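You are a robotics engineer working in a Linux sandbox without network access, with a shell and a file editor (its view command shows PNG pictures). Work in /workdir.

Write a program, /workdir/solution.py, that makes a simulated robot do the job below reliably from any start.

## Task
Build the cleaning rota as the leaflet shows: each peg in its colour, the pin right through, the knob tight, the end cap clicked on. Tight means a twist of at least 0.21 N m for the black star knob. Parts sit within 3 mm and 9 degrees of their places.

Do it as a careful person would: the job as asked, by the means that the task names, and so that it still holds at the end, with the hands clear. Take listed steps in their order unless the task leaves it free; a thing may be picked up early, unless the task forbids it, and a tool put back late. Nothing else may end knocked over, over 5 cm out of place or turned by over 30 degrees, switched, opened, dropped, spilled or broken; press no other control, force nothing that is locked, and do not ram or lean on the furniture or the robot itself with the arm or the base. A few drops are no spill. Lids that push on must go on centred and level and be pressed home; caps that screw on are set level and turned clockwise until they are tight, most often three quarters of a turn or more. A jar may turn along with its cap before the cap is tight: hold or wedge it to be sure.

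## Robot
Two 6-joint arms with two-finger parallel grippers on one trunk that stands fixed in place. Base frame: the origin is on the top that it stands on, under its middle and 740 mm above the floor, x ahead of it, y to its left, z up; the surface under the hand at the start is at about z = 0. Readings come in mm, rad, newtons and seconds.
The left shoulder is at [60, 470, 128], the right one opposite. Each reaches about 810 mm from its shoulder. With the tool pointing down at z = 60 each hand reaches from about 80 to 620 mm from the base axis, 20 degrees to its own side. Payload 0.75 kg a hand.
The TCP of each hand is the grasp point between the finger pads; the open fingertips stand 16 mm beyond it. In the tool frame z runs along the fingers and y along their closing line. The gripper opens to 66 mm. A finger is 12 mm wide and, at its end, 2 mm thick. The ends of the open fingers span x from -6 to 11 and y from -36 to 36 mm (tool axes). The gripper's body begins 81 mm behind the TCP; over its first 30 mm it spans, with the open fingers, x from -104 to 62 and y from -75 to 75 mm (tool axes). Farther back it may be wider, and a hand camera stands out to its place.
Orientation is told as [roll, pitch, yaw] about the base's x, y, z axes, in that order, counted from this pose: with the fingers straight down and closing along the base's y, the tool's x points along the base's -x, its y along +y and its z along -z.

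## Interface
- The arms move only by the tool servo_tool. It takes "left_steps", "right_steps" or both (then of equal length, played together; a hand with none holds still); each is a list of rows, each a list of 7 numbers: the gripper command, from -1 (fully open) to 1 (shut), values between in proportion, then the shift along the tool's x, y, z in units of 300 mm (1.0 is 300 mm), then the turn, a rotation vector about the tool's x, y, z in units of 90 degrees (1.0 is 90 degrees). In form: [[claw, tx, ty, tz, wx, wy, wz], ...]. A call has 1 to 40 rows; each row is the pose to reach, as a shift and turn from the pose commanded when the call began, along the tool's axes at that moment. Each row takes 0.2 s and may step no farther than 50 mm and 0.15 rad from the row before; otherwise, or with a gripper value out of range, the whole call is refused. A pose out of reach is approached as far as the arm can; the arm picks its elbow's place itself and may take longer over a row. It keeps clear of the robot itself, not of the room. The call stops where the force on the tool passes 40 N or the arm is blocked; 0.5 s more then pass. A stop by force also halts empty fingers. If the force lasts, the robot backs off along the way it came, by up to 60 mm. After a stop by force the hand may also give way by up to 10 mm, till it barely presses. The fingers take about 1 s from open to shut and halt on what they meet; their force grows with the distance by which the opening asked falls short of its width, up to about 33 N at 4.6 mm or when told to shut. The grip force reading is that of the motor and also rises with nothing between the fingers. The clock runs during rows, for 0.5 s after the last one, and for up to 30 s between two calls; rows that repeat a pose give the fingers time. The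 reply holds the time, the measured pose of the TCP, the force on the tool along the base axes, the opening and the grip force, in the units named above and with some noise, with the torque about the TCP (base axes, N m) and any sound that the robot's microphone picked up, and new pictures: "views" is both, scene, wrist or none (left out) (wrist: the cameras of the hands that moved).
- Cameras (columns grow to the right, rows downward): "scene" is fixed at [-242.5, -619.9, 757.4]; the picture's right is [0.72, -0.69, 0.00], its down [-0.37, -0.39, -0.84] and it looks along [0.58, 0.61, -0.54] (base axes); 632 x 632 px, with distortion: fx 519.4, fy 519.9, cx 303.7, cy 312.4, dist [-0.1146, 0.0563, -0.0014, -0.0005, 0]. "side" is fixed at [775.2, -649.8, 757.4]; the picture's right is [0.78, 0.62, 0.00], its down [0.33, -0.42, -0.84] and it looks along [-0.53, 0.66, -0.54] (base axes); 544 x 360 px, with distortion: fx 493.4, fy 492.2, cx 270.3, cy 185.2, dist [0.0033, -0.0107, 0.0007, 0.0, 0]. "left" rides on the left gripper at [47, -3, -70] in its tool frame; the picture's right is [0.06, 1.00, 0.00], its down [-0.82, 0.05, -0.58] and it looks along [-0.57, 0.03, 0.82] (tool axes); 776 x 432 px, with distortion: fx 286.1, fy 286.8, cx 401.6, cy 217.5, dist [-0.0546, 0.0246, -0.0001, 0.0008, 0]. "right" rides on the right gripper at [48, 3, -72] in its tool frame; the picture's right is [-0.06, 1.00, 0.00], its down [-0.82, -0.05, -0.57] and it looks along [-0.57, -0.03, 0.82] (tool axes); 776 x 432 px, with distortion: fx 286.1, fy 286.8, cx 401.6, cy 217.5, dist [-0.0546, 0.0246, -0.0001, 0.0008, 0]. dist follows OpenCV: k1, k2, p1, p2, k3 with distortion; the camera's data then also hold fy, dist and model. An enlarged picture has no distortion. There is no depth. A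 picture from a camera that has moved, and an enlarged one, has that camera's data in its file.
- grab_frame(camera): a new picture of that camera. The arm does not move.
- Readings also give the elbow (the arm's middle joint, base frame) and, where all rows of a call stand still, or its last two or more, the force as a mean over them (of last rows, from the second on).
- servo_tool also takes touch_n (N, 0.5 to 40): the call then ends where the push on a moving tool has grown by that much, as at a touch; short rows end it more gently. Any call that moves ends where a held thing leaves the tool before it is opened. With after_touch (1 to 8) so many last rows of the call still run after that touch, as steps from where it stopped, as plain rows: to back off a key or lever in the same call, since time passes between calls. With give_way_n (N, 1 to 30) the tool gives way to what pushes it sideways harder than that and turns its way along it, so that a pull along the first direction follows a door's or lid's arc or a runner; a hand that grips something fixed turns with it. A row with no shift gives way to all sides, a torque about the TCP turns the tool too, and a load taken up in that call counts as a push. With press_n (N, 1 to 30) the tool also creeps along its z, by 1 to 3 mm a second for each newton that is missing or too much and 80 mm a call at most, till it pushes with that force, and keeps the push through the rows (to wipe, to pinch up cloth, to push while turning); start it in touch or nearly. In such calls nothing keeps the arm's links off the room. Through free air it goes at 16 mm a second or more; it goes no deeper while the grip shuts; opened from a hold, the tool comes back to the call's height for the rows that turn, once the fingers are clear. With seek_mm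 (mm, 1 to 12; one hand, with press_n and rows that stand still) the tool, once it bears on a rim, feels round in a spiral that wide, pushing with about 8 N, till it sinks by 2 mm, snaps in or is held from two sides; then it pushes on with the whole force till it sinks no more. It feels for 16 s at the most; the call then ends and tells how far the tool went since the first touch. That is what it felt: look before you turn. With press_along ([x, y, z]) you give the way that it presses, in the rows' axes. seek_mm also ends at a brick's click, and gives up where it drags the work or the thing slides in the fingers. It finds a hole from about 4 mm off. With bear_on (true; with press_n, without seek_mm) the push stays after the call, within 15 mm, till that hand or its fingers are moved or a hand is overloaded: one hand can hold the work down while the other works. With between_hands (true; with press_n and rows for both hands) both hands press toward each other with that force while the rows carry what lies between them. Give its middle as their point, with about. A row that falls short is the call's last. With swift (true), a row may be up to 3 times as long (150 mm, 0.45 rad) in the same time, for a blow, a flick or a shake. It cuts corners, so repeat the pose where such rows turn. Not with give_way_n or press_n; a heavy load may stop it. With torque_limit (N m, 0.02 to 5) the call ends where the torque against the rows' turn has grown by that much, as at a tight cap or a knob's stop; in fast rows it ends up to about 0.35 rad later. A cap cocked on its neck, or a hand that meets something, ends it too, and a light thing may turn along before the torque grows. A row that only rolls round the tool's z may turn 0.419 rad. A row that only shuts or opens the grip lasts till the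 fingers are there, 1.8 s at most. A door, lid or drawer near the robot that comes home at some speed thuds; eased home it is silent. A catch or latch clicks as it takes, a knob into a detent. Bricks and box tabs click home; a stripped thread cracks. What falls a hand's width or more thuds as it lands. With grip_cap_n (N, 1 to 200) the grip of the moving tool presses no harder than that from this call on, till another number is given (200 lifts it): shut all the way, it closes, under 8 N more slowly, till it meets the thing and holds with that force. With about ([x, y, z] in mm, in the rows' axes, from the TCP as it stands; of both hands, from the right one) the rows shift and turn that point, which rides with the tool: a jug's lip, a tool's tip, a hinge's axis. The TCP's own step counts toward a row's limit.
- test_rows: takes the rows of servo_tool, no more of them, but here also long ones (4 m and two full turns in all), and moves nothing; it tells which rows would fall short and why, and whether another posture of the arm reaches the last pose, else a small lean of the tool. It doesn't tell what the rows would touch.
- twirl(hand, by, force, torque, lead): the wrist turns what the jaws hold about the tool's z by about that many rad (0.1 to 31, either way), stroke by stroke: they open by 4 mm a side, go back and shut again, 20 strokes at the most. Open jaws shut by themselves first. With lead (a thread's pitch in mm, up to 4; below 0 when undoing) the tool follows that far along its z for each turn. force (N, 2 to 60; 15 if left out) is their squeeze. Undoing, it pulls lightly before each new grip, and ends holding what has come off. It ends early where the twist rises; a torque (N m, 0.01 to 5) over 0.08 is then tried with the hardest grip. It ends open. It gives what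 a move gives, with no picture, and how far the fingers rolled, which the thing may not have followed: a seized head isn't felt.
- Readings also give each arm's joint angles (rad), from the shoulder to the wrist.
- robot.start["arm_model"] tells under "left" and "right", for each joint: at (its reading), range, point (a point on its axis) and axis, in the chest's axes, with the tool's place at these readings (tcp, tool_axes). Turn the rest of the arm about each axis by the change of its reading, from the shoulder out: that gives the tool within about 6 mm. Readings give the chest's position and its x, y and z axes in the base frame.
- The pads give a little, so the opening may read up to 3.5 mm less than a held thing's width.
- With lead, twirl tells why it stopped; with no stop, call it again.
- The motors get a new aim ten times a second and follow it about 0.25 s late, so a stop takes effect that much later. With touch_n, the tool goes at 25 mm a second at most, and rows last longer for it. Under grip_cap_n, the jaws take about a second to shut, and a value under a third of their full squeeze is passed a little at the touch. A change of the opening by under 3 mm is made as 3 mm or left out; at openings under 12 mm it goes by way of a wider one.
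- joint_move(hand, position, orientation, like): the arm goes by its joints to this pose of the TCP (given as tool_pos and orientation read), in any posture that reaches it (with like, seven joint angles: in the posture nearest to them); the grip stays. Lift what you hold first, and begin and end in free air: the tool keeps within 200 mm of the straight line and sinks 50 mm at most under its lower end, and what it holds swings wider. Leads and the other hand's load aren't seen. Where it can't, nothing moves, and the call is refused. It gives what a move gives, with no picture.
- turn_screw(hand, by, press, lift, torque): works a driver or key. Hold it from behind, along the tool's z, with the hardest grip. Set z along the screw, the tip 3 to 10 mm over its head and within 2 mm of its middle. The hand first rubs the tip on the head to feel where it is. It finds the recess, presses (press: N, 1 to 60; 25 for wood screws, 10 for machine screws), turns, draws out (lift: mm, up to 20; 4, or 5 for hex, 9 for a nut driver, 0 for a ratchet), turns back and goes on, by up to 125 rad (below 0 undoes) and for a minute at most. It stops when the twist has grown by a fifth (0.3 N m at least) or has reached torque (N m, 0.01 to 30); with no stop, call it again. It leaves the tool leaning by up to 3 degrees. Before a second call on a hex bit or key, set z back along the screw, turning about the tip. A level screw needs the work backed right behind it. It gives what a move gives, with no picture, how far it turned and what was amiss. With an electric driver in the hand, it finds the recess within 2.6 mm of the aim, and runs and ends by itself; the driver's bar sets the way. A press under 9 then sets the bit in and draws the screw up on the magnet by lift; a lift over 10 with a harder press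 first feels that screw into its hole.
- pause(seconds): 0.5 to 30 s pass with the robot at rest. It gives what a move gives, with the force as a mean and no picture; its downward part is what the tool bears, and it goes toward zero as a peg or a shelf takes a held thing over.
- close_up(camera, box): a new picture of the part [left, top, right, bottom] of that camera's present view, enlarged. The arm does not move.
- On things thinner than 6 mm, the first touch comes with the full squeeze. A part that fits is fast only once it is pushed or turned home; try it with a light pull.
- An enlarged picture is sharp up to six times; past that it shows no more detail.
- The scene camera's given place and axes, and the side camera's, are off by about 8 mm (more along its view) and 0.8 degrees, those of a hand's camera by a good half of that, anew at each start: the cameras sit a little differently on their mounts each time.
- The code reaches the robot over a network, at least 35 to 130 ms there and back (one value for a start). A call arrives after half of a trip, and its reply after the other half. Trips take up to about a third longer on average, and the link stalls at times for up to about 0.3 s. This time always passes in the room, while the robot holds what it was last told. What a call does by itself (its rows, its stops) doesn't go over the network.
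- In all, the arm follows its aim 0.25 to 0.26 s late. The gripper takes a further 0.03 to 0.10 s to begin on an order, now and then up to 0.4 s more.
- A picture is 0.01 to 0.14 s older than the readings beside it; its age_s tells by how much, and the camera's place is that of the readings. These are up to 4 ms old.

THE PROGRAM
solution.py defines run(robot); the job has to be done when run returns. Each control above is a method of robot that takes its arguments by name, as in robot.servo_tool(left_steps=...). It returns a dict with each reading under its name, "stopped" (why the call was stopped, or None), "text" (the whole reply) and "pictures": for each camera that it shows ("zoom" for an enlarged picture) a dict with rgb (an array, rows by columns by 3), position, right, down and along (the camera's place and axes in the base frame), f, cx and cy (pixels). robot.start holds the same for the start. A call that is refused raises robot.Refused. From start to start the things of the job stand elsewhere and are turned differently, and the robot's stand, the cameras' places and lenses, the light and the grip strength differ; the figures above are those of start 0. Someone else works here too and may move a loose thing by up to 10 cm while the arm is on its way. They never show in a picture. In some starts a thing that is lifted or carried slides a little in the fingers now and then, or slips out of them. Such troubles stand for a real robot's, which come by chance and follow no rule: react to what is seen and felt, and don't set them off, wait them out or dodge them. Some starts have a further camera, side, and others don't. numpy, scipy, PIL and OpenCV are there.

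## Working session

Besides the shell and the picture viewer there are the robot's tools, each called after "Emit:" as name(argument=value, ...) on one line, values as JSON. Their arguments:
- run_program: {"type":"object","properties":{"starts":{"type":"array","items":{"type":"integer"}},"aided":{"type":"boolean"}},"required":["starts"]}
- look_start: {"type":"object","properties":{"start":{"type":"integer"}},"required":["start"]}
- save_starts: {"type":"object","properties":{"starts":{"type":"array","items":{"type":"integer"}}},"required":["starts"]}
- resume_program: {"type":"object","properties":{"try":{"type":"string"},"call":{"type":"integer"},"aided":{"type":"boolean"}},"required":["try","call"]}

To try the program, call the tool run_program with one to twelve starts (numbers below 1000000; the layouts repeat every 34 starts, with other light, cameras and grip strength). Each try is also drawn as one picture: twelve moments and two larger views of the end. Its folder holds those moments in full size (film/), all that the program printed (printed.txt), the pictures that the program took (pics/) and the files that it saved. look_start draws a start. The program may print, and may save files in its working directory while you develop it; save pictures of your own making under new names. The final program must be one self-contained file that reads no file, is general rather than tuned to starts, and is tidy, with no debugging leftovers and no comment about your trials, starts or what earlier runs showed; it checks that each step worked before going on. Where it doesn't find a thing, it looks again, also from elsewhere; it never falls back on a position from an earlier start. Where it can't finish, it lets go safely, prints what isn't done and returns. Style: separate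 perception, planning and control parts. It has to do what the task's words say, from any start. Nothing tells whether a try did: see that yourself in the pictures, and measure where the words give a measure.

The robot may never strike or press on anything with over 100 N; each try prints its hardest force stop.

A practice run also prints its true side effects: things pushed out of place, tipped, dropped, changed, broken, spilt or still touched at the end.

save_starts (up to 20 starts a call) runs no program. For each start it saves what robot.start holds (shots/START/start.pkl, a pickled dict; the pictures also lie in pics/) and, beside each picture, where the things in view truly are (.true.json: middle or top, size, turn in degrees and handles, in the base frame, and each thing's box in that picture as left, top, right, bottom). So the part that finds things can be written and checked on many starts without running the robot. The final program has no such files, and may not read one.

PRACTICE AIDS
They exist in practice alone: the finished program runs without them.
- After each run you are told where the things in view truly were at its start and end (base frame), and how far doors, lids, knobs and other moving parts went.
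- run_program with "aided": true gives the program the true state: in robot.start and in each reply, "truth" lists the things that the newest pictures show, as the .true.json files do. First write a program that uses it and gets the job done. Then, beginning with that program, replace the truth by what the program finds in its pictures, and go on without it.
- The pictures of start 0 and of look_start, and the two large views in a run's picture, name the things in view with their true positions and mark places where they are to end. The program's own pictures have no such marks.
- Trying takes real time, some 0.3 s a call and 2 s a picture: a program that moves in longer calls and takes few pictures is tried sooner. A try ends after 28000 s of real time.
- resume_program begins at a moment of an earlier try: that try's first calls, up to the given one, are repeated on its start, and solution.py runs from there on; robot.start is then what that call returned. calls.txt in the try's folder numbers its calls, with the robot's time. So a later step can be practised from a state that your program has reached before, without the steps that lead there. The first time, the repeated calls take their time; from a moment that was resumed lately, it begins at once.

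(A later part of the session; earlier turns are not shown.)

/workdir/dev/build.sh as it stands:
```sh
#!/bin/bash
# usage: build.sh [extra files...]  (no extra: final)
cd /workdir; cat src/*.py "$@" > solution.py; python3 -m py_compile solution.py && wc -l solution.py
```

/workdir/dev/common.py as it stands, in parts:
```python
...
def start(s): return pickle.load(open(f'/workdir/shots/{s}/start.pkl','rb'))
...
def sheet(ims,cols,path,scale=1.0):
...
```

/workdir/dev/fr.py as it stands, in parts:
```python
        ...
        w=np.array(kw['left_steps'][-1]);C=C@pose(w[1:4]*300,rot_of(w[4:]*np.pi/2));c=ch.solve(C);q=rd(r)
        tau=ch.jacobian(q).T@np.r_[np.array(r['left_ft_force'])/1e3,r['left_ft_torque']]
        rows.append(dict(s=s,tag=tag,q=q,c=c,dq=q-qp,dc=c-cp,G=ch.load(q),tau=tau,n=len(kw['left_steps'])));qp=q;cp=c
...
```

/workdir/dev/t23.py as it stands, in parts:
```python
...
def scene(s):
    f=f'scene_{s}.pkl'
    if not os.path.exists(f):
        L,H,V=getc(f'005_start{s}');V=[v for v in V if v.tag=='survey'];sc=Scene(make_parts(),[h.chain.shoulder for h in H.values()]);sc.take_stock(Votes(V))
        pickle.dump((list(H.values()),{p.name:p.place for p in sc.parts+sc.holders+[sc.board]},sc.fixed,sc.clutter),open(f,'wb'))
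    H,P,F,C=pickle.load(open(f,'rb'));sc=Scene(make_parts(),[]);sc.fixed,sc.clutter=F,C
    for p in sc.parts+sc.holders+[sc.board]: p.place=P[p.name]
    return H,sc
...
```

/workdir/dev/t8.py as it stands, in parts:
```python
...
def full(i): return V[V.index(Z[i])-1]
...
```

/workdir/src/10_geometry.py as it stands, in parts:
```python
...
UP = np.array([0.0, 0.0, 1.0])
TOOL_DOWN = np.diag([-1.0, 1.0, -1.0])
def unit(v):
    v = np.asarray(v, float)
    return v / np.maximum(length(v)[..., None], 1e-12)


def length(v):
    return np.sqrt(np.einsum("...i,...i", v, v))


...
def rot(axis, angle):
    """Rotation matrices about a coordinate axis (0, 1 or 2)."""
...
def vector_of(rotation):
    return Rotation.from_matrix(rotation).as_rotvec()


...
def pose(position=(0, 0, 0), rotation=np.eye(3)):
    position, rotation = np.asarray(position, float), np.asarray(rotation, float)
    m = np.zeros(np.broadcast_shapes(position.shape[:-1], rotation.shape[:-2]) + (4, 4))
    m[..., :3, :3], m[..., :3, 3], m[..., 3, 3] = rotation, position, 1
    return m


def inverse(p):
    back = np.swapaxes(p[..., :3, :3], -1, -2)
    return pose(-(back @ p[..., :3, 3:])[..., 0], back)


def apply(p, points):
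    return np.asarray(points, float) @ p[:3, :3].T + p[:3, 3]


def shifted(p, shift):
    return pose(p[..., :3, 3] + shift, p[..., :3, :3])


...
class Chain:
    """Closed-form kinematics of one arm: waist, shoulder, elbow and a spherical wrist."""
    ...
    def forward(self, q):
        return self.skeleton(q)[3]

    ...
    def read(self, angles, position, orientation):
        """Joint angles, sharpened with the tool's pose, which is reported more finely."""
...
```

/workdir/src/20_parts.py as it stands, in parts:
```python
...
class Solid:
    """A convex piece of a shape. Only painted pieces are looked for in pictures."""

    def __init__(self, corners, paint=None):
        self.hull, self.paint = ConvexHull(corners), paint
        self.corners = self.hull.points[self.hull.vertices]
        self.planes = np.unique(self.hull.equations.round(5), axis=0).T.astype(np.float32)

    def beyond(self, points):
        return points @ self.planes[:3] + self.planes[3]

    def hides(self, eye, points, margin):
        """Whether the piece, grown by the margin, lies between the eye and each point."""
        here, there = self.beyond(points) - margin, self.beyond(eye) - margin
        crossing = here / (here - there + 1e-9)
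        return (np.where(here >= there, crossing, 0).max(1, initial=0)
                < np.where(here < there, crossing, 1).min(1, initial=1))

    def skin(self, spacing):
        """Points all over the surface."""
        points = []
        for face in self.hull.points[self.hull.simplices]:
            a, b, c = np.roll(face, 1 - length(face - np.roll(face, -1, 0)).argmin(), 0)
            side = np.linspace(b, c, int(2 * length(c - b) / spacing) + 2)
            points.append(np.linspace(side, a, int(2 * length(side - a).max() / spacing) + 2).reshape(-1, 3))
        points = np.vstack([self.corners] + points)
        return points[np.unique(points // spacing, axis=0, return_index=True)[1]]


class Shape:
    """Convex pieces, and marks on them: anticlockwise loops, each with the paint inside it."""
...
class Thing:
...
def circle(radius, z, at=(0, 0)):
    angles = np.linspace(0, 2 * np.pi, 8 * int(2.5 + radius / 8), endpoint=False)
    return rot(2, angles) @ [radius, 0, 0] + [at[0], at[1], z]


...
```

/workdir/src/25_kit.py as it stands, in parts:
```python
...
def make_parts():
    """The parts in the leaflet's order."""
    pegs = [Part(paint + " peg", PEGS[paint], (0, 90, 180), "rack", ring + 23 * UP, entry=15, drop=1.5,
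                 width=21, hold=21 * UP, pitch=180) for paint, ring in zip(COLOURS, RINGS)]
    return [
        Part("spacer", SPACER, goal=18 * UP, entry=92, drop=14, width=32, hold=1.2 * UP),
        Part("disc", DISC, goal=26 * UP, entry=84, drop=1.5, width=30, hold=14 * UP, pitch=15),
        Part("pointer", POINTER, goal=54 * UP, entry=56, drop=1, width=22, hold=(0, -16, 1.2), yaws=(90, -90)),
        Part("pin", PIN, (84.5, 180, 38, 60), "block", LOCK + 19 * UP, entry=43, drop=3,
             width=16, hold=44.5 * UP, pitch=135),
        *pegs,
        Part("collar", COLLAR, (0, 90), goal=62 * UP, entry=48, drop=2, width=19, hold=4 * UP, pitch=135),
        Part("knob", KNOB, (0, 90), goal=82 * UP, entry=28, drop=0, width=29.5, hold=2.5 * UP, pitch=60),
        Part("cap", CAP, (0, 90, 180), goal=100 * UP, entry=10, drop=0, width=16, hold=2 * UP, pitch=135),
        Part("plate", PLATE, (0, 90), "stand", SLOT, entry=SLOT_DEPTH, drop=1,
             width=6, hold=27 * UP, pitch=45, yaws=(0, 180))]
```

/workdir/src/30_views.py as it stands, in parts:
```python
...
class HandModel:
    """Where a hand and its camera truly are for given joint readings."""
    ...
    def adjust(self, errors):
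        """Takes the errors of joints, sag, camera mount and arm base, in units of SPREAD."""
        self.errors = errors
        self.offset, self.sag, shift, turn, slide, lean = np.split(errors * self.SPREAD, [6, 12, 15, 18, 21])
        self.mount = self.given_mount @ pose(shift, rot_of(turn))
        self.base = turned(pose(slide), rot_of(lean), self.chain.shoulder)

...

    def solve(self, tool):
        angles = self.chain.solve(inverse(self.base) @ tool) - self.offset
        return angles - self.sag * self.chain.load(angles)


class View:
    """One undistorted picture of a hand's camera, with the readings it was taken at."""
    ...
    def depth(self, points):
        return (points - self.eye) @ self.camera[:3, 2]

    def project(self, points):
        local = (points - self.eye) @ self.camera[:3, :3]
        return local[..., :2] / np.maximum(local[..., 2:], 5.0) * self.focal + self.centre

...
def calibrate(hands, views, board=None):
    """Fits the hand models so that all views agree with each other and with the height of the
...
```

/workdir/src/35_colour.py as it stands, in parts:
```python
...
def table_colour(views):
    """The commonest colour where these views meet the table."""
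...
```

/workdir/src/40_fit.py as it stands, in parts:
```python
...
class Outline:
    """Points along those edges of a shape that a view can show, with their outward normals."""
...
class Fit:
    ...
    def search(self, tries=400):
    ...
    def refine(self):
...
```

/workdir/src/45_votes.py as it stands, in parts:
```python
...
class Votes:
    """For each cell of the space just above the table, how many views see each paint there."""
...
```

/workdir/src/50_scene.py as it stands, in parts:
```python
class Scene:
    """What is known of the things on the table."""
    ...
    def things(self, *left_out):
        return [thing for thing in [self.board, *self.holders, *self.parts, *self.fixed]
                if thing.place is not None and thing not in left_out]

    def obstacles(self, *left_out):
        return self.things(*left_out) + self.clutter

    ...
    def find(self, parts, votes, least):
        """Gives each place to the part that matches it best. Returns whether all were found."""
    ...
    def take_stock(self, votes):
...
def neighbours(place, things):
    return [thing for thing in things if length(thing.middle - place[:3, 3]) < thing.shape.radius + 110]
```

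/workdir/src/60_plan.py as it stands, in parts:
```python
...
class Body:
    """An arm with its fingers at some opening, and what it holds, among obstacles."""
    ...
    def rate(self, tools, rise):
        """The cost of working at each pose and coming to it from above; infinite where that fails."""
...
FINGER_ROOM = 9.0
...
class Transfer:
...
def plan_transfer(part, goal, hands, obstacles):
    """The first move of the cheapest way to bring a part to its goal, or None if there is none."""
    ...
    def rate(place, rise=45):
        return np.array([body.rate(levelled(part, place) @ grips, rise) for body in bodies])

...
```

```bash
cd /workdir; cat > src/70_arm.py <<'E'

# ======================================================================================
# Control: one arm
# ======================================================================================

class Setback(Exception):
    """A step did not go as it should."""


class Arm:
    """Drives one arm. Each joint trails its aim by a band of friction; the arm keeps track of
    where in that band each joint stands (slack) and aims past the goal accordingly."""

    WIDE = 66.0

    def __init__(self, robot, side):
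        self.robot, self.side = robot, side
        self.chain = Chain(robot.start["arm_model"][side], robot.start["chest position"])
        self.note(robot.start)
        picture = robot.start["pictures"][side]
        axes = Rotation.from_matrix(np.c_[picture["right"], picture["down"], picture["along"]])
        camera = pose(picture["position"], axes.as_matrix())
        self.hand = HandModel(self.chain, inverse(self.chain.forward(self.angles)) @ camera)
        self.aim, self.slack, self.asked_opening = self.angles, np.zeros(6), self.WIDE
        self.load = None

    def note(self, reply):
        self.reply = reply
        self.opening = reply[self.side + "_width"]
        self.angles = self.chain.read(*(reply[f"{self.side}_{key}"]
                                        for key in ("joint angles", "tool_pos", "orientation")))

    @property
    def tool(self):
        return self.hand.tool(self.angles)

    def band(self, angles):
        by_load = np.array([0, 1.4, 1.3, 0, 1.15, 0]) * abs(self.chain.load(angles))
        return 1e-3 * (np.array([2.2, 2, 1.85, 2.5, 2.9, 2.3]) + by_load)

    def rows(self, aims):
        steps = inverse(self.chain.forward(self.aim)) @ self.chain.forward(np.array(aims))
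        claw = np.full(len(aims), 1 - 2 * min(self.asked_opening / self.WIDE, 1))
        return np.c_[claw, steps[:, :3, 3] / 300, vector_of(steps[:, :3, :3]) / (np.pi / 2)].round(7).tolist()

    def play(self, aims, **options):
        """Sends the arm through these joint aims, one to a row. Returns why it stopped, if it did."""
        if not np.isfinite(aims).all():
            raise Setback("the pose is out of reach")
        for first in range(0, len(aims), 20):
            batch = aims[first:first + 20]
            self.note(self.robot.servo_tool(**{self.side + "_steps": self.rows(batch)}, **options))
            if self.reply["stopped"]:
                TRACE("STOP", self.reply["stopped"])  # DEV
                self.aim, self.slack = self.angles, np.zeros(6)
                return self.reply["stopped"]
            for aim in batch:
                self.aim, self.slack = aim, np.clip(self.slack + (aim - self.aim) / self.band(aim), -1, 1)
        return None

    def look(self):
        self.play([self.aim], views="wrist")
        return View(self.reply["pictures"][self.side], self.hand, self.angles, self.opening)

    def set_fingers(self, opening):
        self.asked_opening = opening
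        self.play([self.aim] * 2)

    def travel(self, route):
        """Follows straight lines between joint waypoints through free air, easing in and out."""
        path = [self.angles]
        for goal in route:
            tools = self.chain.forward(np.linspace(path[-1], goal, 11))
            steps = inverse(tools[:-1]) @ tools[1:]
            count = 10 * max(length(steps[:, :3, 3]).max() / 36, length(vector_of(steps[:, :3, :3])).max() / 0.105)
            path += list(np.linspace(path[-1], goal, int(count) + 2)[1:])
        path = [(2 * path[0] + path[1]) / 3, *path[1:-1], (path[-2] + 3 * path[-1]) / 4, path[-1], path[-1]]
        last, slack, aims = self.angles, self.slack, []
        for angles in path:
            moves = abs(angles - last) > 1e-3
            slack, last = np.where(moves, np.sign(angles - last), slack), np.where(moves, angles, last)
            aims.append(last + slack * self.band(last))
        if stop := self.play(aims):
            raise Setback(stop)
        self.aim = self.angles + self.slack * self.band(self.angles)

    def slide(self, shift, point=PAD, step=12.0, **options):
        """Moves a point of the tool along a straight line, without a command to turn."""
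        count = int(length(shift) / step) + 1
        angles, slack, goals = self.angles, self.slack, [self.chain.forward(self.aim)]
        for _ in range(count):
            band, jacobian = self.band(angles), self.chain.jacobian(angles, point)
            per_mm, order = np.linalg.inv(jacobian)[:, :3], np.zeros(3)
            for _ in range(40):
                pull = slack * band + per_mm @ order
                moved = pull - np.clip(pull, -band, band)
                order += 0.7 * (self.hand.as_read(shift) / count - jacobian[:3] @ moved)
            angles, slack = angles + moved, (pull - moved) / band
            goals.append(shifted(goals[-1], order))
        # The motors ignore a change of aim of about a millimetre, so a small one goes by a detour.
        detour = [shifted(goals[0], -1.4 * unit(order))] if length(order) < 1.4 and count == 1 else []
        return self.play(list(self.chain.solve(np.array(detour + goals[1:] + goals[-1:]))), **options)

    def bring(self, point, target, tolerance):
        """Slides a point of the tool to a target, correcting till it is close enough sideways."""
        for _ in range(4):
            miss = target - apply(self.tool, point)
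            if length(miss[:2]) < tolerance and abs(miss[2]) < 0.7:
                break
            if stop := self.slide(miss * [1, 1, abs(miss[2]) > 0.7 or miss[2] < 0], point):
                raise Setback(stop)
        TRACE("  bring", _, target - apply(self.tool, point))  # DEV
E
python3 - <<'E'
s=open('/workdir/src/30_views.py').read()
s=s.replace('''    def solve(self, tool):
        angles = self.chain.solve(inverse''','''    def as_read(self, shift):
        """A true shift, in the axes that the readings are given in."""
        return shift @ self.base[:3, :3] @ rot(2, self.offset[0])

    def solve(self, tool):
        angles = self.chain.solve(inverse''')
open('/workdir/src/30_views.py','w').write(s)
s=open('/workdir/src/60_plan.py').read()
s+='''

# Postures from which the hands' cameras cover the table with much overlap: bearing from the shoulder,
# distance, lean outward, lean sideways and roll of the tool (degrees and mm).
STATIONS = {
    "left": [(30, 250, 0, 0, 70), (45, 200, -15, 0, 0), (25, 360, 5, 0, 0), (15, 380, 15, 15, -70),
             (0, 300, -10, -15, 0), (-15, 390, 15, 0, 0), (-20, 240, 0, 0, -80), (-50, 200, -20, 0, 0),
             (-40, 400, 0, -15, 80), (-45, 500, 25, 0, 0), (-55, 340, -10, 15, 0), (-60, 470, 15, 0, 0),
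             (-65, 430, 0, 0, -70), (-85, 300, -15, 0, 0), (-85, 420, 0, 0, 70)],
    "right": [(20, 380, 15, 0, 0), (30, 260, 0, 0, 70), (45, 220, -15, 0, 0), (42, 480, 25, 0, 0),
              (45, 400, 0, 15, -70), (55, 360, -10, -15, 0), (65, 430, 0, 0, 70), (80, 300, -15, 0, 0),
              (85, 400, 0, 0, -70)]}
PARKED = np.array([0, -0.3, 1.75, 0, 1.7, 0])


def station(chain, bearing, distance, *turns):
    bearing, lean, sideways, roll = np.radians([bearing, *turns])
    return chain.solve(pose(chain.shoulder * [1, 1, 0] + rot(2, bearing) @ [distance, 0, 255],
                            rot(2, bearing) @ rot(1, -lean) @ rot(0, sideways) @ rot(2, roll) @ TOOL_DOWN))


def spins_of(part, place):
    """The poses that are as good as this one, given the part's symmetry."""
    return place @ pose((0, 0, 0), rot(2, np.radians(np.arange(0, 360, 360 if part.yaws else 7.5))))
'''
open('/workdir/src/60_plan.py','w').write(s)
E
cat > src/80_build.py <<'E'

# ======================================================================================
# Control: the job
# ======================================================================================

class Builder:
    def __init__(self, robot):
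        self.arms = [Arm(robot, side) for side in STATIONS]
        self.hands = [arm.hand for arm in self.arms]
        self.arm = self.arms[0]
        self.scene = Scene(make_parts(), [arm.chain.shoulder for arm in self.arms])
        self.part = {part.name: part for part in [self.scene.board, *self.scene.parts]}

    def use(self, arm):
        if arm is not self.arm:
            self.go(PARKED)
            self.arm = arm

    def body(self, *left_out):
        arm = self.arm
        return Body(arm.hand, max(arm.opening, arm.asked_opening), self.scene.obstacles(*left_out), arm.load)

    def go(self, goal):
        angles = goal if goal.ndim == 1 else self.arm.hand.solve(goal)
        route = self.body().route(self.arm.angles, angles)
        if route is None:
            raise Setback("no free way")
        self.arm.travel(route)

    def survey(self):
        views = []
        for arm in self.arms[::-1]:
            for spec in STATIONS[arm.side]:
                arm.travel([station(arm.chain, *spec)])
                views.append(arm.look())
            arm.hand.table = table_colour([view for view in views if view.hand is arm.hand])
            arm.travel([PARKED])
        calibrate(self.hands, views)
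        board = self.scene.board
        self.scene.find([board], Votes(views), 0.3)
        calibrate(self.hands, views, board.place)
        self.scene.take_stock(Votes(views))
        TRACE("found", *["%s %.2f" % (p.name, p.score) for p in self.scene.parts])  # DEV
        plate = self.part["plate"]
        if plate.place[0, 1] < 0:
            plate.place = plate.place @ pose(rotation=rot(2, np.pi))

    def goal(self, part):
        return self.scene.board.place @ pose(part.goal)

    def sight(self, thing, views, spread, least=0.3):
        screens = neighbours(thing.place, self.scene.things(thing))
        if self.arm.load:
            screens.append(Thing(self.arm.load.shape, views[-1].tool @ self.arm.load.place))
        fit = Fit(thing.shape, thing.place, views, spread, screens=screens).search().refine()
        TRACE("  sight", thing.name, fit, fit.twist * spread)  # DEV
        if fit.score < least:
            raise Setback(f"the {thing.name} is not where it should be")
        thing.place = fit.place

    def take(self, part, grip):
        arm = self.arm
        arm.asked_opening = part.width + FINGER_ROOM
        self.go(shifted(part.place @ grip, 45 * UP))
        self.sight(part, [arm.look()], [2, 2, 0.2, 0, 0, 3 * (bool(part.yaws) or abs(part.place[2, 2]) < 0.9 or part.shape is DISC)], 0.2)
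        tool = part.place @ grip
        arm.travel(arm.hand.solve(shifted(tool, np.outer([25, 20], UP))))
        arm.bring(PAD, apply(tool, PAD) + 0.5 * UP, 0.8)
        arm.set_fingers(0)
        held = inverse(arm.tool) @ part.place
        TRACE("  shut", arm.opening, apply(held, apply(grip, PAD)) - PAD)  # DEV
        if not -4 < arm.opening - part.width < 2:
            raise Setback("missed")
        held[1, 3] -= apply(held, apply(grip, PAD))[1]
        arm.load, part.place = Thing(part.shape, held), None
        arm.slide(25 * UP)
        self.check_load(arm.look())  # DEV

    def check_load(self, view):
        load = self.arm.load
        spread = [1.5, 0.4, 1, 0.7, 2, 0.7]
        fit = Fit(load.shape, view.tool @ load.place, [view], spread, view.tool[:3, :3]).search().refine()
        TRACE("  held", fit, fit.twist * spread, self.arm.opening)  # DEV
        load.place = inverse(view.tool) @ fit.place

    def carry(self, part, place, rise):
        """Brings the load above a place. Returns the place, spun as suits the arm best."""
        arm = self.arm
        places = spins_of(part, place) if part.shape is not DISC else place[None]
        costs = Body(arm.hand, part.width + FINGER_ROOM, self.scene.obstacles()).rate(
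            shifted(places, (part.drop + 2) * UP) @ inverse(arm.load.place), rise - part.drop)
        if np.isinf(costs.min()):
            raise Setback("no way to set it down")
        place = places[costs.argmin()]
        self.go(shifted(place, rise * UP) @ inverse(arm.load.place))
        return place

    def release(self, part, place):
        arm = self.arm
        arm.set_fingers(part.width + FINGER_ROOM)
        arm.load, part.place = None, place
        arm.slide(max(45, part.entry - part.drop + 12) * UP, step=20)

    def put_down(self, part, place):
        arm = self.arm
        place = self.carry(part, place, 15)
        self.check_load(arm.look())
        arm.travel(arm.hand.solve(shifted(place, np.outer([12, 5], UP)) @ inverse(arm.load.place)))
        arm.slide(place[:3, 3] - 0.7 * UP - apply(arm.tool, arm.load.place[:3, 3]), step=3)
        self.release(part, place)
        self.sight(part, [arm.look()], [3, 3, 0.2, 0, 0, 5])

    def insert(self, part):
        arm = self.arm
        place = self.carry(part, self.goal(part), part.entry + 14)
        view = arm.look()
        self.check_load(view)
        host = self.part["disc" if "peg" in part.name or part.name == "pin" else "board"]
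        if part.shape is not DISC:
            self.sight(host, [view], [1.5, 1.5, 0.7, 0.1, 0.1, 1], 0.2)
        spot = apply(host.place, np.subtract(part.goal, host.goal))
        TRACE("  aim", spot - place[:3, 3], "tilt", np.degrees(vector_of(place[:3, :3] @ (arm.tool @ arm.load.place)[:3, :3].T)))  # DEV
        place = pose(spot, place[:3, :3])
        arm.travel(arm.hand.solve(shifted(place, np.outer(part.entry + np.array([14, 7]), UP)) @ inverse(arm.load.place)))
        foot = arm.load.place[:3, 3]
        arm.bring(foot, spot + (part.entry + 3) * UP, 0.4)
        height = part.entry + 3
        for goal in np.linspace(part.entry - 5, part.drop, int((part.entry - part.drop) / 25) + 2):
            before = arm.reply[arm.side + "_ft_force"]  # DEV
            arm.slide(spot + goal * UP - apply(arm.tool, foot), foot, 4 if goal > part.entry - 6 else 8)
            height = (apply(arm.tool, foot) - spot)[2]
            TRACE("  down", goal, apply(arm.tool, foot) - spot, np.array(arm.reply[arm.side + "_ft_force"]))  # DEV
            if height > goal + 2.2:
                break
        self.check_load(arm.look())  # DEV
        SPECIAL(self, part, spot, foot, height)  # DEV
        self.release(part, place)
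        self.sight(part, [arm.look()], [0.7, 0.7, 1.5, 1.5, 1.5, 3], 0)

    def install(self, part):
        for _ in range(4):
            transfer = plan_transfer(part, self.goal(part), self.hands, self.scene.obstacles(part))
            if transfer is None:
                raise Setback("no grip")
            self.use(self.arms[self.hands.index(transfer.hand)])
            TRACE(part.name.upper(), self.arm.side, np.degrees(np.arctan2(transfer.grip[2, 0], -transfer.grip[2, 2])), transfer.place is None, STATE(self))  # DEV
            self.take(part, transfer.grip)
            if transfer.place is None:
                return self.insert(part)
            self.put_down(part, transfer.place)


def run(robot):
    builder = Builder(robot)
    if not RESUME(builder):  # DEV
        builder.survey()
    for part in builder.scene.parts:
        if length(part.place[:3, 3] - builder.goal(part)[:3, 3]) > 20:
            builder.install(part)
E
sed -i 's/width=30, hold=14 \* UP, pitch=15)/width=30, hold=14 * UP, pitch=15,\n             yaws=tuple(range(0, 360, 15)))/' src/25_kit.py
cat > dev/trace.py <<'E'

import pickle as _pk, time as _tm, traceback as _tb, os as _os, resource as _rs
from PIL import Image as _Im
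TAG = ['']
_T = open('trace.txt', 'w'); _N = [0]; _ST = {}; _FITS = []
def _draw(fit, v, size=256):
    m = apply(fit.place, fit.shape.middle); c = v.project(m); r = min(330, max(20, 1.5*fit.shape.radius*v.focal[0]/max(v.depth(m), 30))); k = size/2/r
    c = np.clip(c, [r*.5, r*.5], v.size-r*.5)
    im = cv2.warpAffine(v.rgb, np.array([[k, 0, size/2-k*c[0]], [0, k, size/2-k*c[1]]]), (size, size), flags=cv2.INTER_CUBIC)
    for p in v.project(Outline(fit.shape, fit.place, v, fit.screens).points): cv2.circle(im, tuple(int(a) for a in np.rint((p-c)*k+size/2)), 0 if k < 1.5 else 1, (255, 0, 255), -1)
    return im
def _fmt(a):
    if isinstance(a, Fit):
        _N[0] += 1
        if a.views:
            im = _draw(a, a.views[-1]); cv2.putText(im, '%d %.2f' % (_N[0], a.score), (3, 14), 0, 0.5, (0, 255, 255)); _FITS.append((_N[0], cv2.imencode('.jpg', im)[1], a.guess, a.place, [getattr(v, 'call', 0) for v in a.views]))
        return '#%d s%.2f v%.2f' % (_N[0], a.score, a.seen)
    if isinstance(a, (float, np.floating)): return '%.1f' % a
    if isinstance(a, np.ndarray): return '['+' '.join('%.1f' % x for x in a.ravel()).replace('-0.0', '0').replace(' 0.0', ' 0')+']'
    return str(a)
def TRACE(*a): _T.write('%d %s\n' % (len(LOG.log)-1, ' '.join(map(_fmt, a)))); _T.flush()
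def _plain(th): return [s.corners for s in th.shape.solids], th.place
def STATE(b):
    sc = b.scene
    _ST[round(b.arm.reply['t'], 2)] = _pk.loads(_pk.dumps(dict(call=len(LOG.log)-1, arm=b.arms.index(b.arm),
        arms=[dict(aim=a.aim, slack=a.slack, asked_opening=a.asked_opening) for a in b.arms], hands=[(h.errors, h.table) for h in b.hands],
        parts={p.name: {k: v for k, v in vars(p).items() if k in ('place', 'score', 'built')} for p in sc.parts+sc.holders+[sc.board]},
        fixed=[_plain(t) for t in sc.fixed], clutter=[_plain(t) for t in sc.clutter])))
    _ST['maps'] = sc.bare.astype(np.float16), sc.tidy.astype(np.float16)
    return 't%.0f cpu%.0f' % (b.arm.reply['t'], _tm.process_time())
def RESUME(b):
    if _RES is None: return False
    S, maps = _RES['state'], _RES['maps']; sc = b.scene
    for a, d, (e, t) in zip(b.arms, S['arms'], S['hands']): a.note(LOG.now); vars(a).update(d); a.hand.adjust(e); a.hand.table = t
    b.arm = b.arms[S['arm']]
    for p in sc.parts+sc.holders+[sc.board]: vars(p).update(S['parts'][p.name])
    sc.fixed, sc.clutter = ([Thing(Shape([Solid(c) for c in cs]), pl) for cs, pl in S[k]] for k in ('fixed', 'clutter'))
    sc.bare, sc.tidy = (m.astype(float) for m in maps)
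    return True
_vi = View.__init__
def _vinit(s, *a): _vi(s, *a); s.call = len(LOG.log)-1
View.__init__ = _vinit
class _Log:
    def __init__(s, robot):
        s._r = robot; s.now = s.start = robot.start; s.Refused = robot.Refused
        if _RES: s.start = _RES['start']
        s.log = [('start', {}, s._strip(s.start), '')]
    def _strip(s, r):
        d = {k: v for k, v in r.items() if k != 'pictures'}
        d['pictures'] = {c: {k: v for k, v in p.items() if k != 'rgb'} for c, p in r.get('pictures', {}).items()}
        d['wall'] = _tm.time(); d['cpu'] = _tm.process_time()
        return d
    def __getattr__(s, name):
        f = getattr(s._r, name)
        def g(**kw):
            r = f(**kw); s.log.append((name, kw, s._strip(r), TAG[0]))
            for k in r:
                if 'sound' in k or 'hear' in k: TRACE('SOUND', r[k])
            return r
        return g
_run = run
def run(robot):
    global LOG, _RES
    _RES = None
    if robot.start['t'] > 1:
        import base64, zlib
        _RES = _pk.loads(zlib.decompress(base64.b64decode(_RESUME)))
    LOG = _Log(robot)
    try: _run(LOG)
    except Exception: print(_tb.format_exc()[-400:]); TRACE('CRASH', _tb.format_exc())
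    finally:
        TRACE('END cpu %.0f mem %d' % (_tm.process_time(), _rs.getrusage(0).ru_maxrss/1024))
        _pk.dump(LOG.log, open('log.pkl', 'wb')); _pk.dump(_ST, open('state.pkl', 'wb')); _pk.dump(_FITS, open('fits.pkl', 'wb'))
E
cat > dev/special.py <<'E'
def SPECIAL(b, part, spot, foot, height):
    arm = b.arm
    if part.name in ('knob', 'cap') or height > part.drop + 3: raise Setback('stop here')
E
bash dev/build.sh dev/trace.py dev/special.py; (sleep 100; ps aux --sort=-rss | head -8 | cut -c1-200 > /tmp/ps.txt; free -m >> /tmp/ps.txt) > /dev/null 2>&1 &
```

```text
1448 solution.py
```

Emit:
run_program(starts=[0,4,24], aided=true)

```text
start 0: the program ran to its end; ended at 485 s after 278 calls; force stops 0; side effects: none; picture: runs/009_start0/film.png
truly, at the start (base frame, mm): rota board middle [328.0, 367.0, 55.0], turned -89.0 degrees; flat spacer middle [160.0, -46.0, 4.0], turned -175.0 degrees; rota disc middle [236.0, 622.0, 14.0], turned -61.0 degrees; red room peg middle [321.0, 72.0, 26.0], turned -90.0 degrees; orange room peg middle [369.0, 118.0, 26.0], turned -90.0 degrees; yellow room peg middle [321.0, 164.0, 26.0], turned -90.0 degrees; green room peg middle [333.0, -40.0, 20.0], turned 119.0 degrees; blue room peg middle [369.0, 72.0, 26.0], turned -90.0 degrees; purple room peg middle [267.0, 210.0, 20.0], turned 39.0 degrees; black room peg middle [320.0, 207.0, 20.0], turned 96.0 degrees; white room peg middle [369.0, 26.0, 26.0], turned -90.0 degrees; red pointer middle [430.0, 675.0, 4.0], turned -118.0 degrees; lock pin middle [415.0, -35.0, 7.0], turned 80.0 degrees; tall collar middle [251.0, 167.0, 10.0], turned -4.0 degrees; title plate middle [430.0, 124.0, 31.0], turned -90.0 degrees; black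 star knob middle [226.0, 53.0, 8.0], turned 11.0 degrees
truly, at the end (base frame, mm): rota board middle [327.0, 367.0, 55.0], turned -89.0 degrees; flat spacer middle [318.0, 367.0, 22.0], turned -131.0 degrees; rota disc middle [317.0, 368.0, 40.0], turned -91.0 degrees; red room peg middle [349.0, 355.0, 48.0], turned -101.0 degrees; orange room peg middle [31.0, 48.0, 10.0], turned -129.0 degrees; yellow room peg middle [287.0, 204.0, 11.0], turned 139.0 degrees; green room peg middle [264.0, 346.0, 41.0], turned -102.0 degrees; blue room peg middle [263.0, 391.0, 41.0], turned 6.0 degrees; purple room peg middle [236.0, 240.0, 11.0], turned -79.0 degrees; black room peg middle [320.0, 207.0, 20.0], turned 96.0 degrees; white room peg middle [368.0, 27.0, 26.0], turned -90.0 degrees; red pointer middle [293.0, 370.0, 57.0], turned -98.0 degrees; lock pin middle [285.0, 370.0, 48.0], turned -103.0 degrees; tall collar middle [251.0, 167.0, 10.0], turned -4.0 degrees; title plate middle [430.0, 124.0, 31.0], turned -90.0 degrees; black star knob middle [226.0, 53.0, 8.0], turned 11.0 degrees
 2, 0.2, 0, 0, 3 * (bool(part.yaws) or abs(part.place[2, 2]) < 0.9 or part.shape is DISC)], 0.2)
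    ~~~~~~~~~~^^^^^^^^^^^^^^^^^^^^^^^^^^^^^^^^^^^^^^^^^^^^^^^^^^^^^^^^^^^^^^^^^^^^^^^^^^^^^^^^^^^^^^^^^^^^^^^^^^^^^^^^^^^^^^^^^^^^^^^^
  File "solution.py", line 1271, in sight
    raise Setback(f"the {thing.name} is not where it should be")
<run_path>.Setback: the purple peg is not where it should be

start 4: the program ran to its end; ended at 255 s after 127 calls; force stops 0; side effects: none; picture: runs/009_start4/film.png
truly, at the start (base frame, mm): rota board middle [340.0, 143.0, 55.0], turned -88.0 degrees; flat spacer middle [126.0, -131.0, 4.0], turned -12.0 degrees; rota disc middle [259.0, 415.0, 14.0], turned 49.0 degrees; red room peg middle [190.0, -122.0, 20.0], turned 108.0 degrees; orange room peg middle [373.0, -72.0, 26.0], turned -87.0 degrees; yellow room peg middle [323.0, -29.0, 26.0], turned -87.0 degrees; green room peg middle [185.0, -193.0, 20.0], turned -59.0 degrees; blue room peg middle [375.0, -118.0, 26.0], turned -87.0 degrees; purple room peg middle [325.0, -75.0, 26.0], turned -87.0 degrees; black room peg middle [416.0, -16.0, 10.0], turned 92.0 degrees; white room peg middle [239.0, -113.0, 20.0], turned -7.0 degrees; red pointer middle [581.0, 398.0, 4.0], turned -103.0 degrees; lock pin middle [402.0, -230.0, 35.0], turned -89.0 degrees; tall collar middle [85.0, 53.0, 10.0], turned 103.0 degrees; title plate middle [458.0, -68.0, 31.0], turned -87.0 degrees; black star knob middle [100.0, -36.0, 8.0], turned -105.0 degrees
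truly, at the end (base frame, mm): rota board middle [340.0, 142.0, 55.0], turned -88.0 degrees; flat spacer middle [330.0, 142.0, 22.0], turned 56.0 degrees; rota disc middle [330.0, 142.0, 40.0], turned -89.0 degrees; red room peg middle [190.0, -122.0, 20.0], turned 108.0 degrees; orange room peg middle [373.0, -72.0, 26.0], turned -87.0 degrees; yellow room peg middle [323.0, -29.0, 26.0], turned -87.0 degrees; green room peg middle [185.0, -193.0, 20.0], turned -59.0 degrees; blue room peg middle [375.0, -118.0, 26.0], turned -87.0 degrees; purple room peg middle [325.0, -75.0, 26.0], turned -87.0 degrees; black room peg middle [416.0, -16.0, 10.0], turned 92.0 degrees; white room peg middle [239.0, -113.0, 20.0], turned -7.0 degrees; red pointer middle [306.0, 140.0, 56.0], turned -87.0 degrees; lock pin middle [402.0, -230.0, 35.0], turned -89.0 degrees; tall collar middle [85.0, 53.0, 10.0], turned 103.0 degrees; title plate middle [458.0, -68.0, 31.0], turned -87.0 degrees; black star knob middle [100.0, -36.0, 8.0], turned -105.0 degrees
Traceback (most recent call last):
  File "solution.py", line 1441, in run
    try: _run(LOG)
         ~~~~^^^^^
  File "solution.py", line 1372, in run
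    builder.install(part)
    ~~~~~~~~~~~~~~~^^^^^^
  File "solution.py", line 1357, in install
    raise Setback("no grip")
<run_path>.Setback: no grip

start 24: the program ran to its end; ended at 167 s after 67 calls; force stops 0; side effects: rt spacer is still touched; picture: runs/009_start24/film.png
truly, at the start (base frame, mm): rota board middle [328.0, 356.0, 55.0], turned -93.0 degrees; flat spacer middle [162.0, 164.0, 4.0], turned -154.0 degrees; rota disc middle [193.0, 648.0, 14.0], turned -72.0 degrees; red room peg middle [224.0, 147.0, 20.0], turned 9.0 degrees; orange room peg middle [369.0, 118.0, 26.0], turned -90.0 degrees; yellow room peg middle [317.0, 205.0, 20.0], turned 104.0 degrees; green room peg middle [347.0, -25.0, 20.0], turned -65.0 degrees; blue room peg middle [369.0, 72.0, 26.0], turned -90.0 degrees; purple room peg middle [321.0, 118.0, 26.0], turned -90.0 degrees; black room peg middle [369.0, 164.0, 26.0], turned -90.0 degrees; white room peg middle [369.0, 26.0, 26.0], turned -90.0 degrees; red pointer middle [369.0, 606.0, 4.0], turned -155.0 degrees; lock pin middle [551.0, 131.0, 7.0], turned 72.0 degrees; tall collar middle [172.0, 105.0, 10.0], turned 123.0 degrees; title plate middle [437.0, 149.0, 31.0], turned -99.0 degrees; black star knob middle [204.0, -33.0, 8.0], turned -97.0 degrees
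truly, at the end (base frame, mm): rota board middle [328.0, 356.0, 55.0], turned -93.0 degrees; flat spacer middle [323.0, 355.0, 113.0], turned -127.0 degrees; rota disc middle [193.0, 648.0, 14.0], turned -72.0 degrees; red room peg middle [224.0, 147.0, 20.0], turned 9.0 degrees; orange room peg middle [369.0, 118.0, 26.0], turned -90.0 degrees; yellow room peg middle [317.0, 205.0, 20.0], turned 104.0 degrees; green room peg middle [347.0, -25.0, 20.0], turned -65.0 degrees; blue room peg middle [369.0, 72.0, 26.0], turned -90.0 degrees; purple room peg middle [321.0, 118.0, 26.0], turned -90.0 degrees; black room peg middle [369.0, 164.0, 26.0], turned -90.0 degrees; white room peg middle [369.0, 26.0, 26.0], turned -90.0 degrees; red pointer middle [369.0, 606.0, 4.0], turned -155.0 degrees; lock pin middle [551.0, 131.0, 7.0], turned 72.0 degrees; tall collar middle [172.0, 105.0, 10.0], turned 123.0 degrees; title plate middle [437.0, 149.0, 31.0], turned -99.0 degrees; black star knob middle [204.0, -33.0, 8.0], turned -97.0 degrees
~^^^^^^
  File "solution.py", line 1349, in insert
    SPECIAL(self, part, spot, foot, height)  # DEV
    ~~~~~~~^^^^^^^^^^^^^^^^^^^^^^^^^^^^^^^^
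  File "solution.py", line 1448, in SPECIAL
    if part.name in ('knob', 'cap') or height > part.drop + 3: raise Setback('stop here')
                                                               ^^^^^^^^^^^^^^^^^^^^^^^^^^
<run_path>.Setback: stop here
```

```bash
cd /workdir; cat /tmp/ps.txt; cat > dev/fits.py <<'E'
import sys;from common import *
ims=[]
for a in sys.argv[1:]:
    if 'start' in a: F={f[0]:f for f in pickle.load(open(f'/workdir/runs/{a}/fits.pkl','rb'))};continue
    r=list(map(int,a.split('-')));ims+=[cv2.imdecode(F[k][1],1) for k in range(r[0],r[-1]+1) if k in F]
sheet(ims,min(6,len(ims)),'/tmp/a.png')
E
head -c 7000 runs/009_start0/trace.txt; echo; tail -1 runs/009_start0/trace.txt; head -14 runs/009_start24/trace.txt; cd dev; python3 fits.py 009_start0 1-36
```

```text
USER       PID %CPU %MEM    VSZ   RSS TTY      STAT START   TIME COMMAND
root         1  0.2  0.3  69200 16312 ?        S<Ll 08:03   0:24 /process_api --firecracker-init --addr 0.0.0.0:2024 --max-ws-buffer-size 32768 --block-local-connections --log-vsock-port 5002 --contro
               total        used        free      shared  buff/cache   available
Mem:            3984         525        3344          13         335        3459
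Swap:              0           0           0
51 found spacer 0.85 disc 0.70 pointer 0.59 pin 0.52 red peg 1.08 orange peg 0.66 yellow peg 1.06 green peg 0.79 blue peg 1.12 purple peg 0.80 black peg 0.54 white peg 1.04 collar 0.67 knob 0.64 cap 0.88 plate 0.83
51 SPACER left 0.0 True t112 cpu31
54   sight spacer #1 s0.81 v1.00 [-0.6 0.3 0 0 0 0]
59   bring 3 [-0.2 1.5 -2.6]
60   shut 29.6 [1.6 0.6 3.1]
62   held #2 s0.50 v0.78 [-0.5 -0.1 0.7 0 -0.7 0] 29.6
65   held #3 s0.29 v0.78 [-0.2 0.1 0.6 0 0.1 0] 29.6
65   sight board #4 s0.81 v0.53 [0.2 -0.1 0.4 0 0 0]
65   aim [0.2 -0.1 0.4] tilt [1.4 -0.9 0.2]
70   bring 3 [-0.2 0.1 -0.3]
71   down 87.0 [0.6 0.6 87.7] [0.2 -0.4 5.6]
72   down 68.8 [-0.3 -0.3 68.7] [0.7 0.4 5.1]
73   down 50.5 [-0.2 0.1 49.9] [1.2 -1.3 4.7]
74   down 32.2 [0.5 -0.4 32.2] [0.6 -0.2 4.7]
75   down 14.0 [-0.2 0.5 14.3] [0.5 -0.5 4.5]
76   held #5 s0.29 v0.77 [-0.1 -0.1 0.1 -0.1 0.2 0] 29.6
79   sight spacer #6 s0.30 v0.76 [-0.4 0.6 -0.4 -0.5 -0.1 -0.1]
79 DISC left 0.0 True t181 cpu32
81   sight disc #7 s0.89 v0.71 [-0.1 -0.5 0.3 0 0 0.1]
86   bring 3 [-0.2 -0.5 0.3]
87   shut 29.3 [-0.6 -0.1 0.3]
89   held #8 s0.88 v0.59 [0.0 -0.1 0.1 0 -0.3 0] 29.3
91   held #9 s0.85 v0.59 [0 0 0 0 0 0] 29.3
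91   aim [0.0 0 0] tilt [-0.9 -0.7 0.2]
96   bring 3 [0.3 -0.7 0.2]
97   down 79.0 [0.6 0.4 80.2] [1.0 -0.9 3.3]
98   down 59.6 [-0.8 -0.9 59.7] [0.3 0.5 3.0]
99   down 40.2 [0.5 0 40.2] [0.5 -1.3 3.7]
100   down 20.9 [0.5 -0.4 21.3] [0.9 -0.1 4.4]
101   down 1.5 [0.5 0.1 0.9] [1.1 -0.1 3.7]
102   held #10 s0.80 v0.59 [0.0 0 0 0 0.1 0] 29.3
105   sight disc #11 s0.81 v0.83 [0 0.3 -0.1 -0.1 -0.1 -0.2]
105 POINTER left 15.0 True t218 cpu33
107   sight pointer #12 s0.90 v1.00 [-0.3 0.2 -0.1 0 0 -0.1]
110   bring 2 [-0.3 0.2 0.1]
111   shut 20.9 [0.3 0 0.6]
113   held #13 s0.90 v0.78 [-0.7 -0.2 1.2 0 -0.1 0] 20.9
115   held #14 s0.80 v0.78 [0.0 0 -0.3 0.2 0.8 0.2] 20.9
115   sight board #15 s0.80 v0.44 [-0.3 -0.1 -0.2 0.1 0 0]
115   aim [-0.3 -0.1 -0.2] tilt [-0.7 -0.6 0.5]
119   bring 3 [0.1 0.3 -0.1]
120   down 51.0 [0.6 -0.1 50.9] [-0.1 0.1 4.6]
121   down 34.3 [0.2 0.1 35.4] [1.3 0.5 4.5]
122   down 17.7 [0.1 -0.1 16.9] [1.2 -0.4 4.5]
123   down 1.0 [-0.5 0.2 0.8] [1.7 0.4 4.3]
124   held #16 s0.75 v0.78 [0.2 0.1 -0.3 -0.1 0.3 -0.1] 20.9
127   sight pointer #17 s0.85 v0.82 [0.2 0 -0.2 0.4 -2.5 0.2]
128 PIN right -90.0 False t43 cpu35
131   sight pin #18 s0.36 v0.86 [-1.7 -0.9 -0.1 0 0 1.5]
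135   bring 3 [-0.6 0.1 -0.4]
136   shut 14.4 [1.3 -0.8 0.8]
138   held #19 s0.40 v0.67 [-2.8 -0.6 2.7 -0.1 0.1 0.6] 14.4
140   held #20 s0.52 v0.68 [-0.1 -0.1 2.0 -0.1 -2.5 -0.1] 14.4
145   sight pin #21 s0.49 v0.85 [-3.9 -1.9 0 0 0 -1.4]
146 PIN left 53.0 True t252 cpu36
149   sight pin #22 s0.41 v0.83 [2.7 1.4 -0.1 0 0 0.5]
153   bring 3 [-0.4 -0.1 -0.7]
154   shut 14.4 [0.9 -1.0 1.0]
156   held #23 s0.59 v0.43 [-0.9 0.1 0.6 0.5 1.4 0.6] 14.4
159   held #24 s0.31 v0.46 [0.0 -0.1 0.9 -0.5 -1.4 -0.6] 14.4
159   sight disc #25 s0.71 v0.08 [-0.3 0.1 0.1 0 0 0]
159   aim [0.0 0.5 0.1] tilt [0.8 0.8 -0.4]
161   bring 1 [0.4 0 0.2]
162   down 38.0 [0.6 -0.3 38.7] [2.1 -0.1 4.1]
163   down 20.5 [0.7 -0.4 20.6] [1.1 -0.9 4.5]
164   down 3.0 [0.5 0.6 2.9] [0.5 -1.3 5.3]
165   held #26 s0.17 v0.44 [-0.1 0 0.9 -0.2 1.5 -0.2] 14.4
168   sight pin #27 s0.68 v0.29 [0.4 -0.1 -1.5 -0.4 1.3 -0.7]
168 RED PEG left 0.0 True t319 cpu37
171   sight red peg #28 s0.86 v0.45 [-0.5 0.6 -0.1 0 0 0]
173   bring 1 [0.1 0.4 -0.2]
174   shut 19.4 [0.0 0.8 -0.1]
176   held #29 s0.72 v0.29 [-0.7 -0.1 1.4 -0.1 -3.1 0] 19.4
178   held #30 s0.51 v0.28 [-0.1 0 0.2 -0.3 -0.2 0] 19.4
178   sight disc #31 s0.61 v0.43 [0.2 0 -0.2 0 0 0.1]
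178   aim [0.2 0.2 0.1] tilt [0.5 -0.1 0]
180   bring 1 [0 0.1 0.1]
181   down 10.0 [0.1 0 10.1] [2.4 -1.6 4.1]
182   down 1.5 [-0.1 0.2 1.1] [1.3 -0.9 4.7]
183   held #32 s0.42 v0.28 [-0.1 0.1 0.1 -0.2 0.2 0] 19.4
186   sight red peg #33 s0.45 v0.44 [-0.5 0.7 -2.3 -0.1 -1.3 0.2]
186 ORANGE PEG left 0.0 True t347 cpu38
188   sight orange peg #34 s0.65 v0.46 [-0.7 0.7 -0.1 0 0 0]
190   bring 1 [0.6 -0.1 -0.6]
191   shut 19.4 [-0.5 0 0.1]
193   held #35 s0.53 v0.28 [-0.6 0 1.1 0.3 -2.9 0] 19.4
195   held #36 s0.35 v0.28 [-0.2 -0.1 0.3 -0.1 -0.2 0] 19.4
195   sight disc #37 s0.74 v0.41 [-0.5 0.3 0.2 0 0 -0.1]
195   aim [-0.5 0.6 0.2] tilt [0.7 0.1 -0.1]
198   bring 2 [-0.1 0 0.6]
199   down 10.0 [0.3 0.3 9.2] [0.5 -1.1 4.3]
200   down 1.5 [0.1 0.3 1.6] [1.2 -1.1 4.8]
201   held #38 s0.23 v0.27 [-0.7 0 0.7 -0.1 -2.1 0] 19.4
204   sight orange peg #39 s0.50 v0.46 [0.7 -0.3 -1.0 1.0 -0.6 0.3]
204 YELLOW PEG left 0.0 True t371 cpu39
206   sight yellow peg #40 s0.87 v0.47 [-1.0 0.4 -0.1 0 0 0]
210   bring 3 [0.3 -0.5 0.2]
211   shut 19.4 [-1.1 0.5 -0.1]
213   held #41 s0.72 v0.30 [-0.6 -0.1 1.1 0 -2.3 0.1] 19.4
215   held #42 s0.54 v0.29 [0 0 0.1 -0.3 -0.1 0] 19.4
215   sight disc #43 s0.74 v0.34 [-0.1 -0.7 -0.3 0 0.1 0.6]
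215   aim [-0.1 -0.1 -0.1] tilt [0.6 0.4 -0.3]
220   bring 3 [0.1 -1.1 0.5]
221   down 10.0 [0.9 -0.6 10.6] [0.5 0.6 4.0]
222   down 1.5 [-0.6 -0.3 2.4] [0.9 -0.5 5.4]
223   held #44 s0.42 v0.29 [-0.1 -0.1 0.1 -0.1 -0.4 0] 19.4
226   sight yellow peg #45 s0.64 v0.46 [-0.1 0.4 -0.9 -0.5 0.1 0.3]
226 GREEN PEG left 15.0 True t400 cpu40
229   sight green peg #46 s0.85 v0.64 [0.1 -0.7 -0.1 0 0 0]
234   bring 3 [-0.3 0.2 1.6]
235   shut 19.4 [0.5 0.3 -1.4]
237   held #47 s0.85 v0.27 [-0.3 0 0.9 -0.5 -2.4 -0.1] 19.4
240   held #48 s0.54 v0.27 [0.1 -0.1 0 -0.2 0.2 -0.1] 19.4
240   sight disc #49 s0.80 v0.35 [0.1 0 0.5 0 0.1 -0.3]
240   aim [-0.3 0 0.3] tilt [0.9 0.9 -0.5]
244   bring 3 [-0.3 0 -0.4]
245   down 10.0 [-0.1 -0.1 10.6] [2.0 -1.2 6.1]
246   down 1.5 [0.3 -0.4 1.1] [0.3 -1.5 5.1]
247   held #50 s0.50 v0.28 [2.2 -0.1 -0.5 0.3 4.2 0] 19.4
250   sight green peg #51 s0.37 v0.50 [0.0 -0.2 -0.7 -0.3 0.3 0.3]
250 BLUE PEG left 15.0 True t439 cpu42
253   sight blue peg #52 s0.91 v0.48 [-1.5 0.8 0 0 0 0]
258   bring 3 [-0.9 0.5 -1.1]
259   shut 19.4 [-0.4 0.9 1.5]
261   held #53 s0.73 v0.35 [-0.3 -0.2 0.3 0.3 -2.2 0.1] 19.4
264   held #54 s0.54 v0.31 [1.9 -0.2 0.1 0.1 3.7 0] 19.4
264   sight disc #55 s0.79 v0.40 [0.1 0 -0.1 0 0 0]
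264   aim [-0.2 0 0.2] tilt [4.7 1.5 -0.5]
269   bring 3 [-0.1 0.9 0]
270   down 10.0 [1.4 0.5 10.9] [1.2 -0.1 4.5]
271   down 1.5 [0.3 0.4 1.1] [1.0 -0.2 5.0]
272   held #56 s0.44 v0.28 [-1.8 0.4 0 0 -1.8 0] 19.4
275   sight blue peg #57 s0.34 v0.50 [0.1 1.3 0.7 -0.8 -0.1 -0.9]
275 PURPLE PEG left 0.0 True t476 cpu43
278   sight purple peg #58 s0.15 v0.64 [5.7 -3.1 0 0 0 0]
278 CRASH Traceback (most recent call last):
  File "solution.py", line 1441, in run
    try: _run(LOG)
         ~~~~^^^^^
  File "solution.py", line 1372, in run
    builder.install(part)
    ~~~~~~~~~~~~~~~^^^^^^
  File "solution.py", line 1360, in install
    self.take(part, transfer.grip)
    ~~~~~~~~~^^^^^^^^^^^^^^^^^^^^^
  File "solution.py", line 1278, in take
    self.sight(part, [arm.look()], [2, 2, 0.2, 0, 0, 3 * (bool(part.yaws) or abs(part.place[2, 2]) < 0.9 or part.shape is DISC)], 0.2)
    ~~~~~~~~~~^^
278 END cpu 43 mem 350
51 found spacer 0.81 disc 0.85 pointer 0.68 pin 0.49 red peg 0.82 orange peg 0.58 yellow peg 0.26 green peg 0.80 blue peg 1.12 purple peg 1.10 black peg 0.70 white peg 1.03 collar 0.68 knob 0.65 cap 0.91 plate 0.98
51 SPACER left 0.0 True t114 cpu30
53   sight spacer #1 s0.71 v1.00 [-0.5 -0.2 0.1 0 0 0]
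56   bring 2 [-0.5 -0.4 0.4]
57   shut 30.0 [-0.3 -0.3 0.1]
59   held #2 s0.53 v0.73 [0.3 -0.1 -0.5 0.6 -1.5 0] 30.0
61   held #3 s0.25 v0.74 [-0.4 -0.1 0.5 -0.1 1.0 0] 30.0
61   sight board #4 s0.79 v0.30 [-0.5 -0.3 0.6 0 0 -0.1]
61   aim [-0.4 -0.3 0.6] tilt [0.4 -1.7 -0.1]
65   bring 3 [0.3 -0.2 0.6]
66   down 87.0 [1.7 -0.7 90.5] [1.1 -0.3 14.2]
67   held #5 s0.26 v0.72 [-2.3 -0.1 -0.9 0.3 -0.1 0] 28.9
67 CRASH Traceback (most recent call last):
  File "solution.py", line 1441, in run
```

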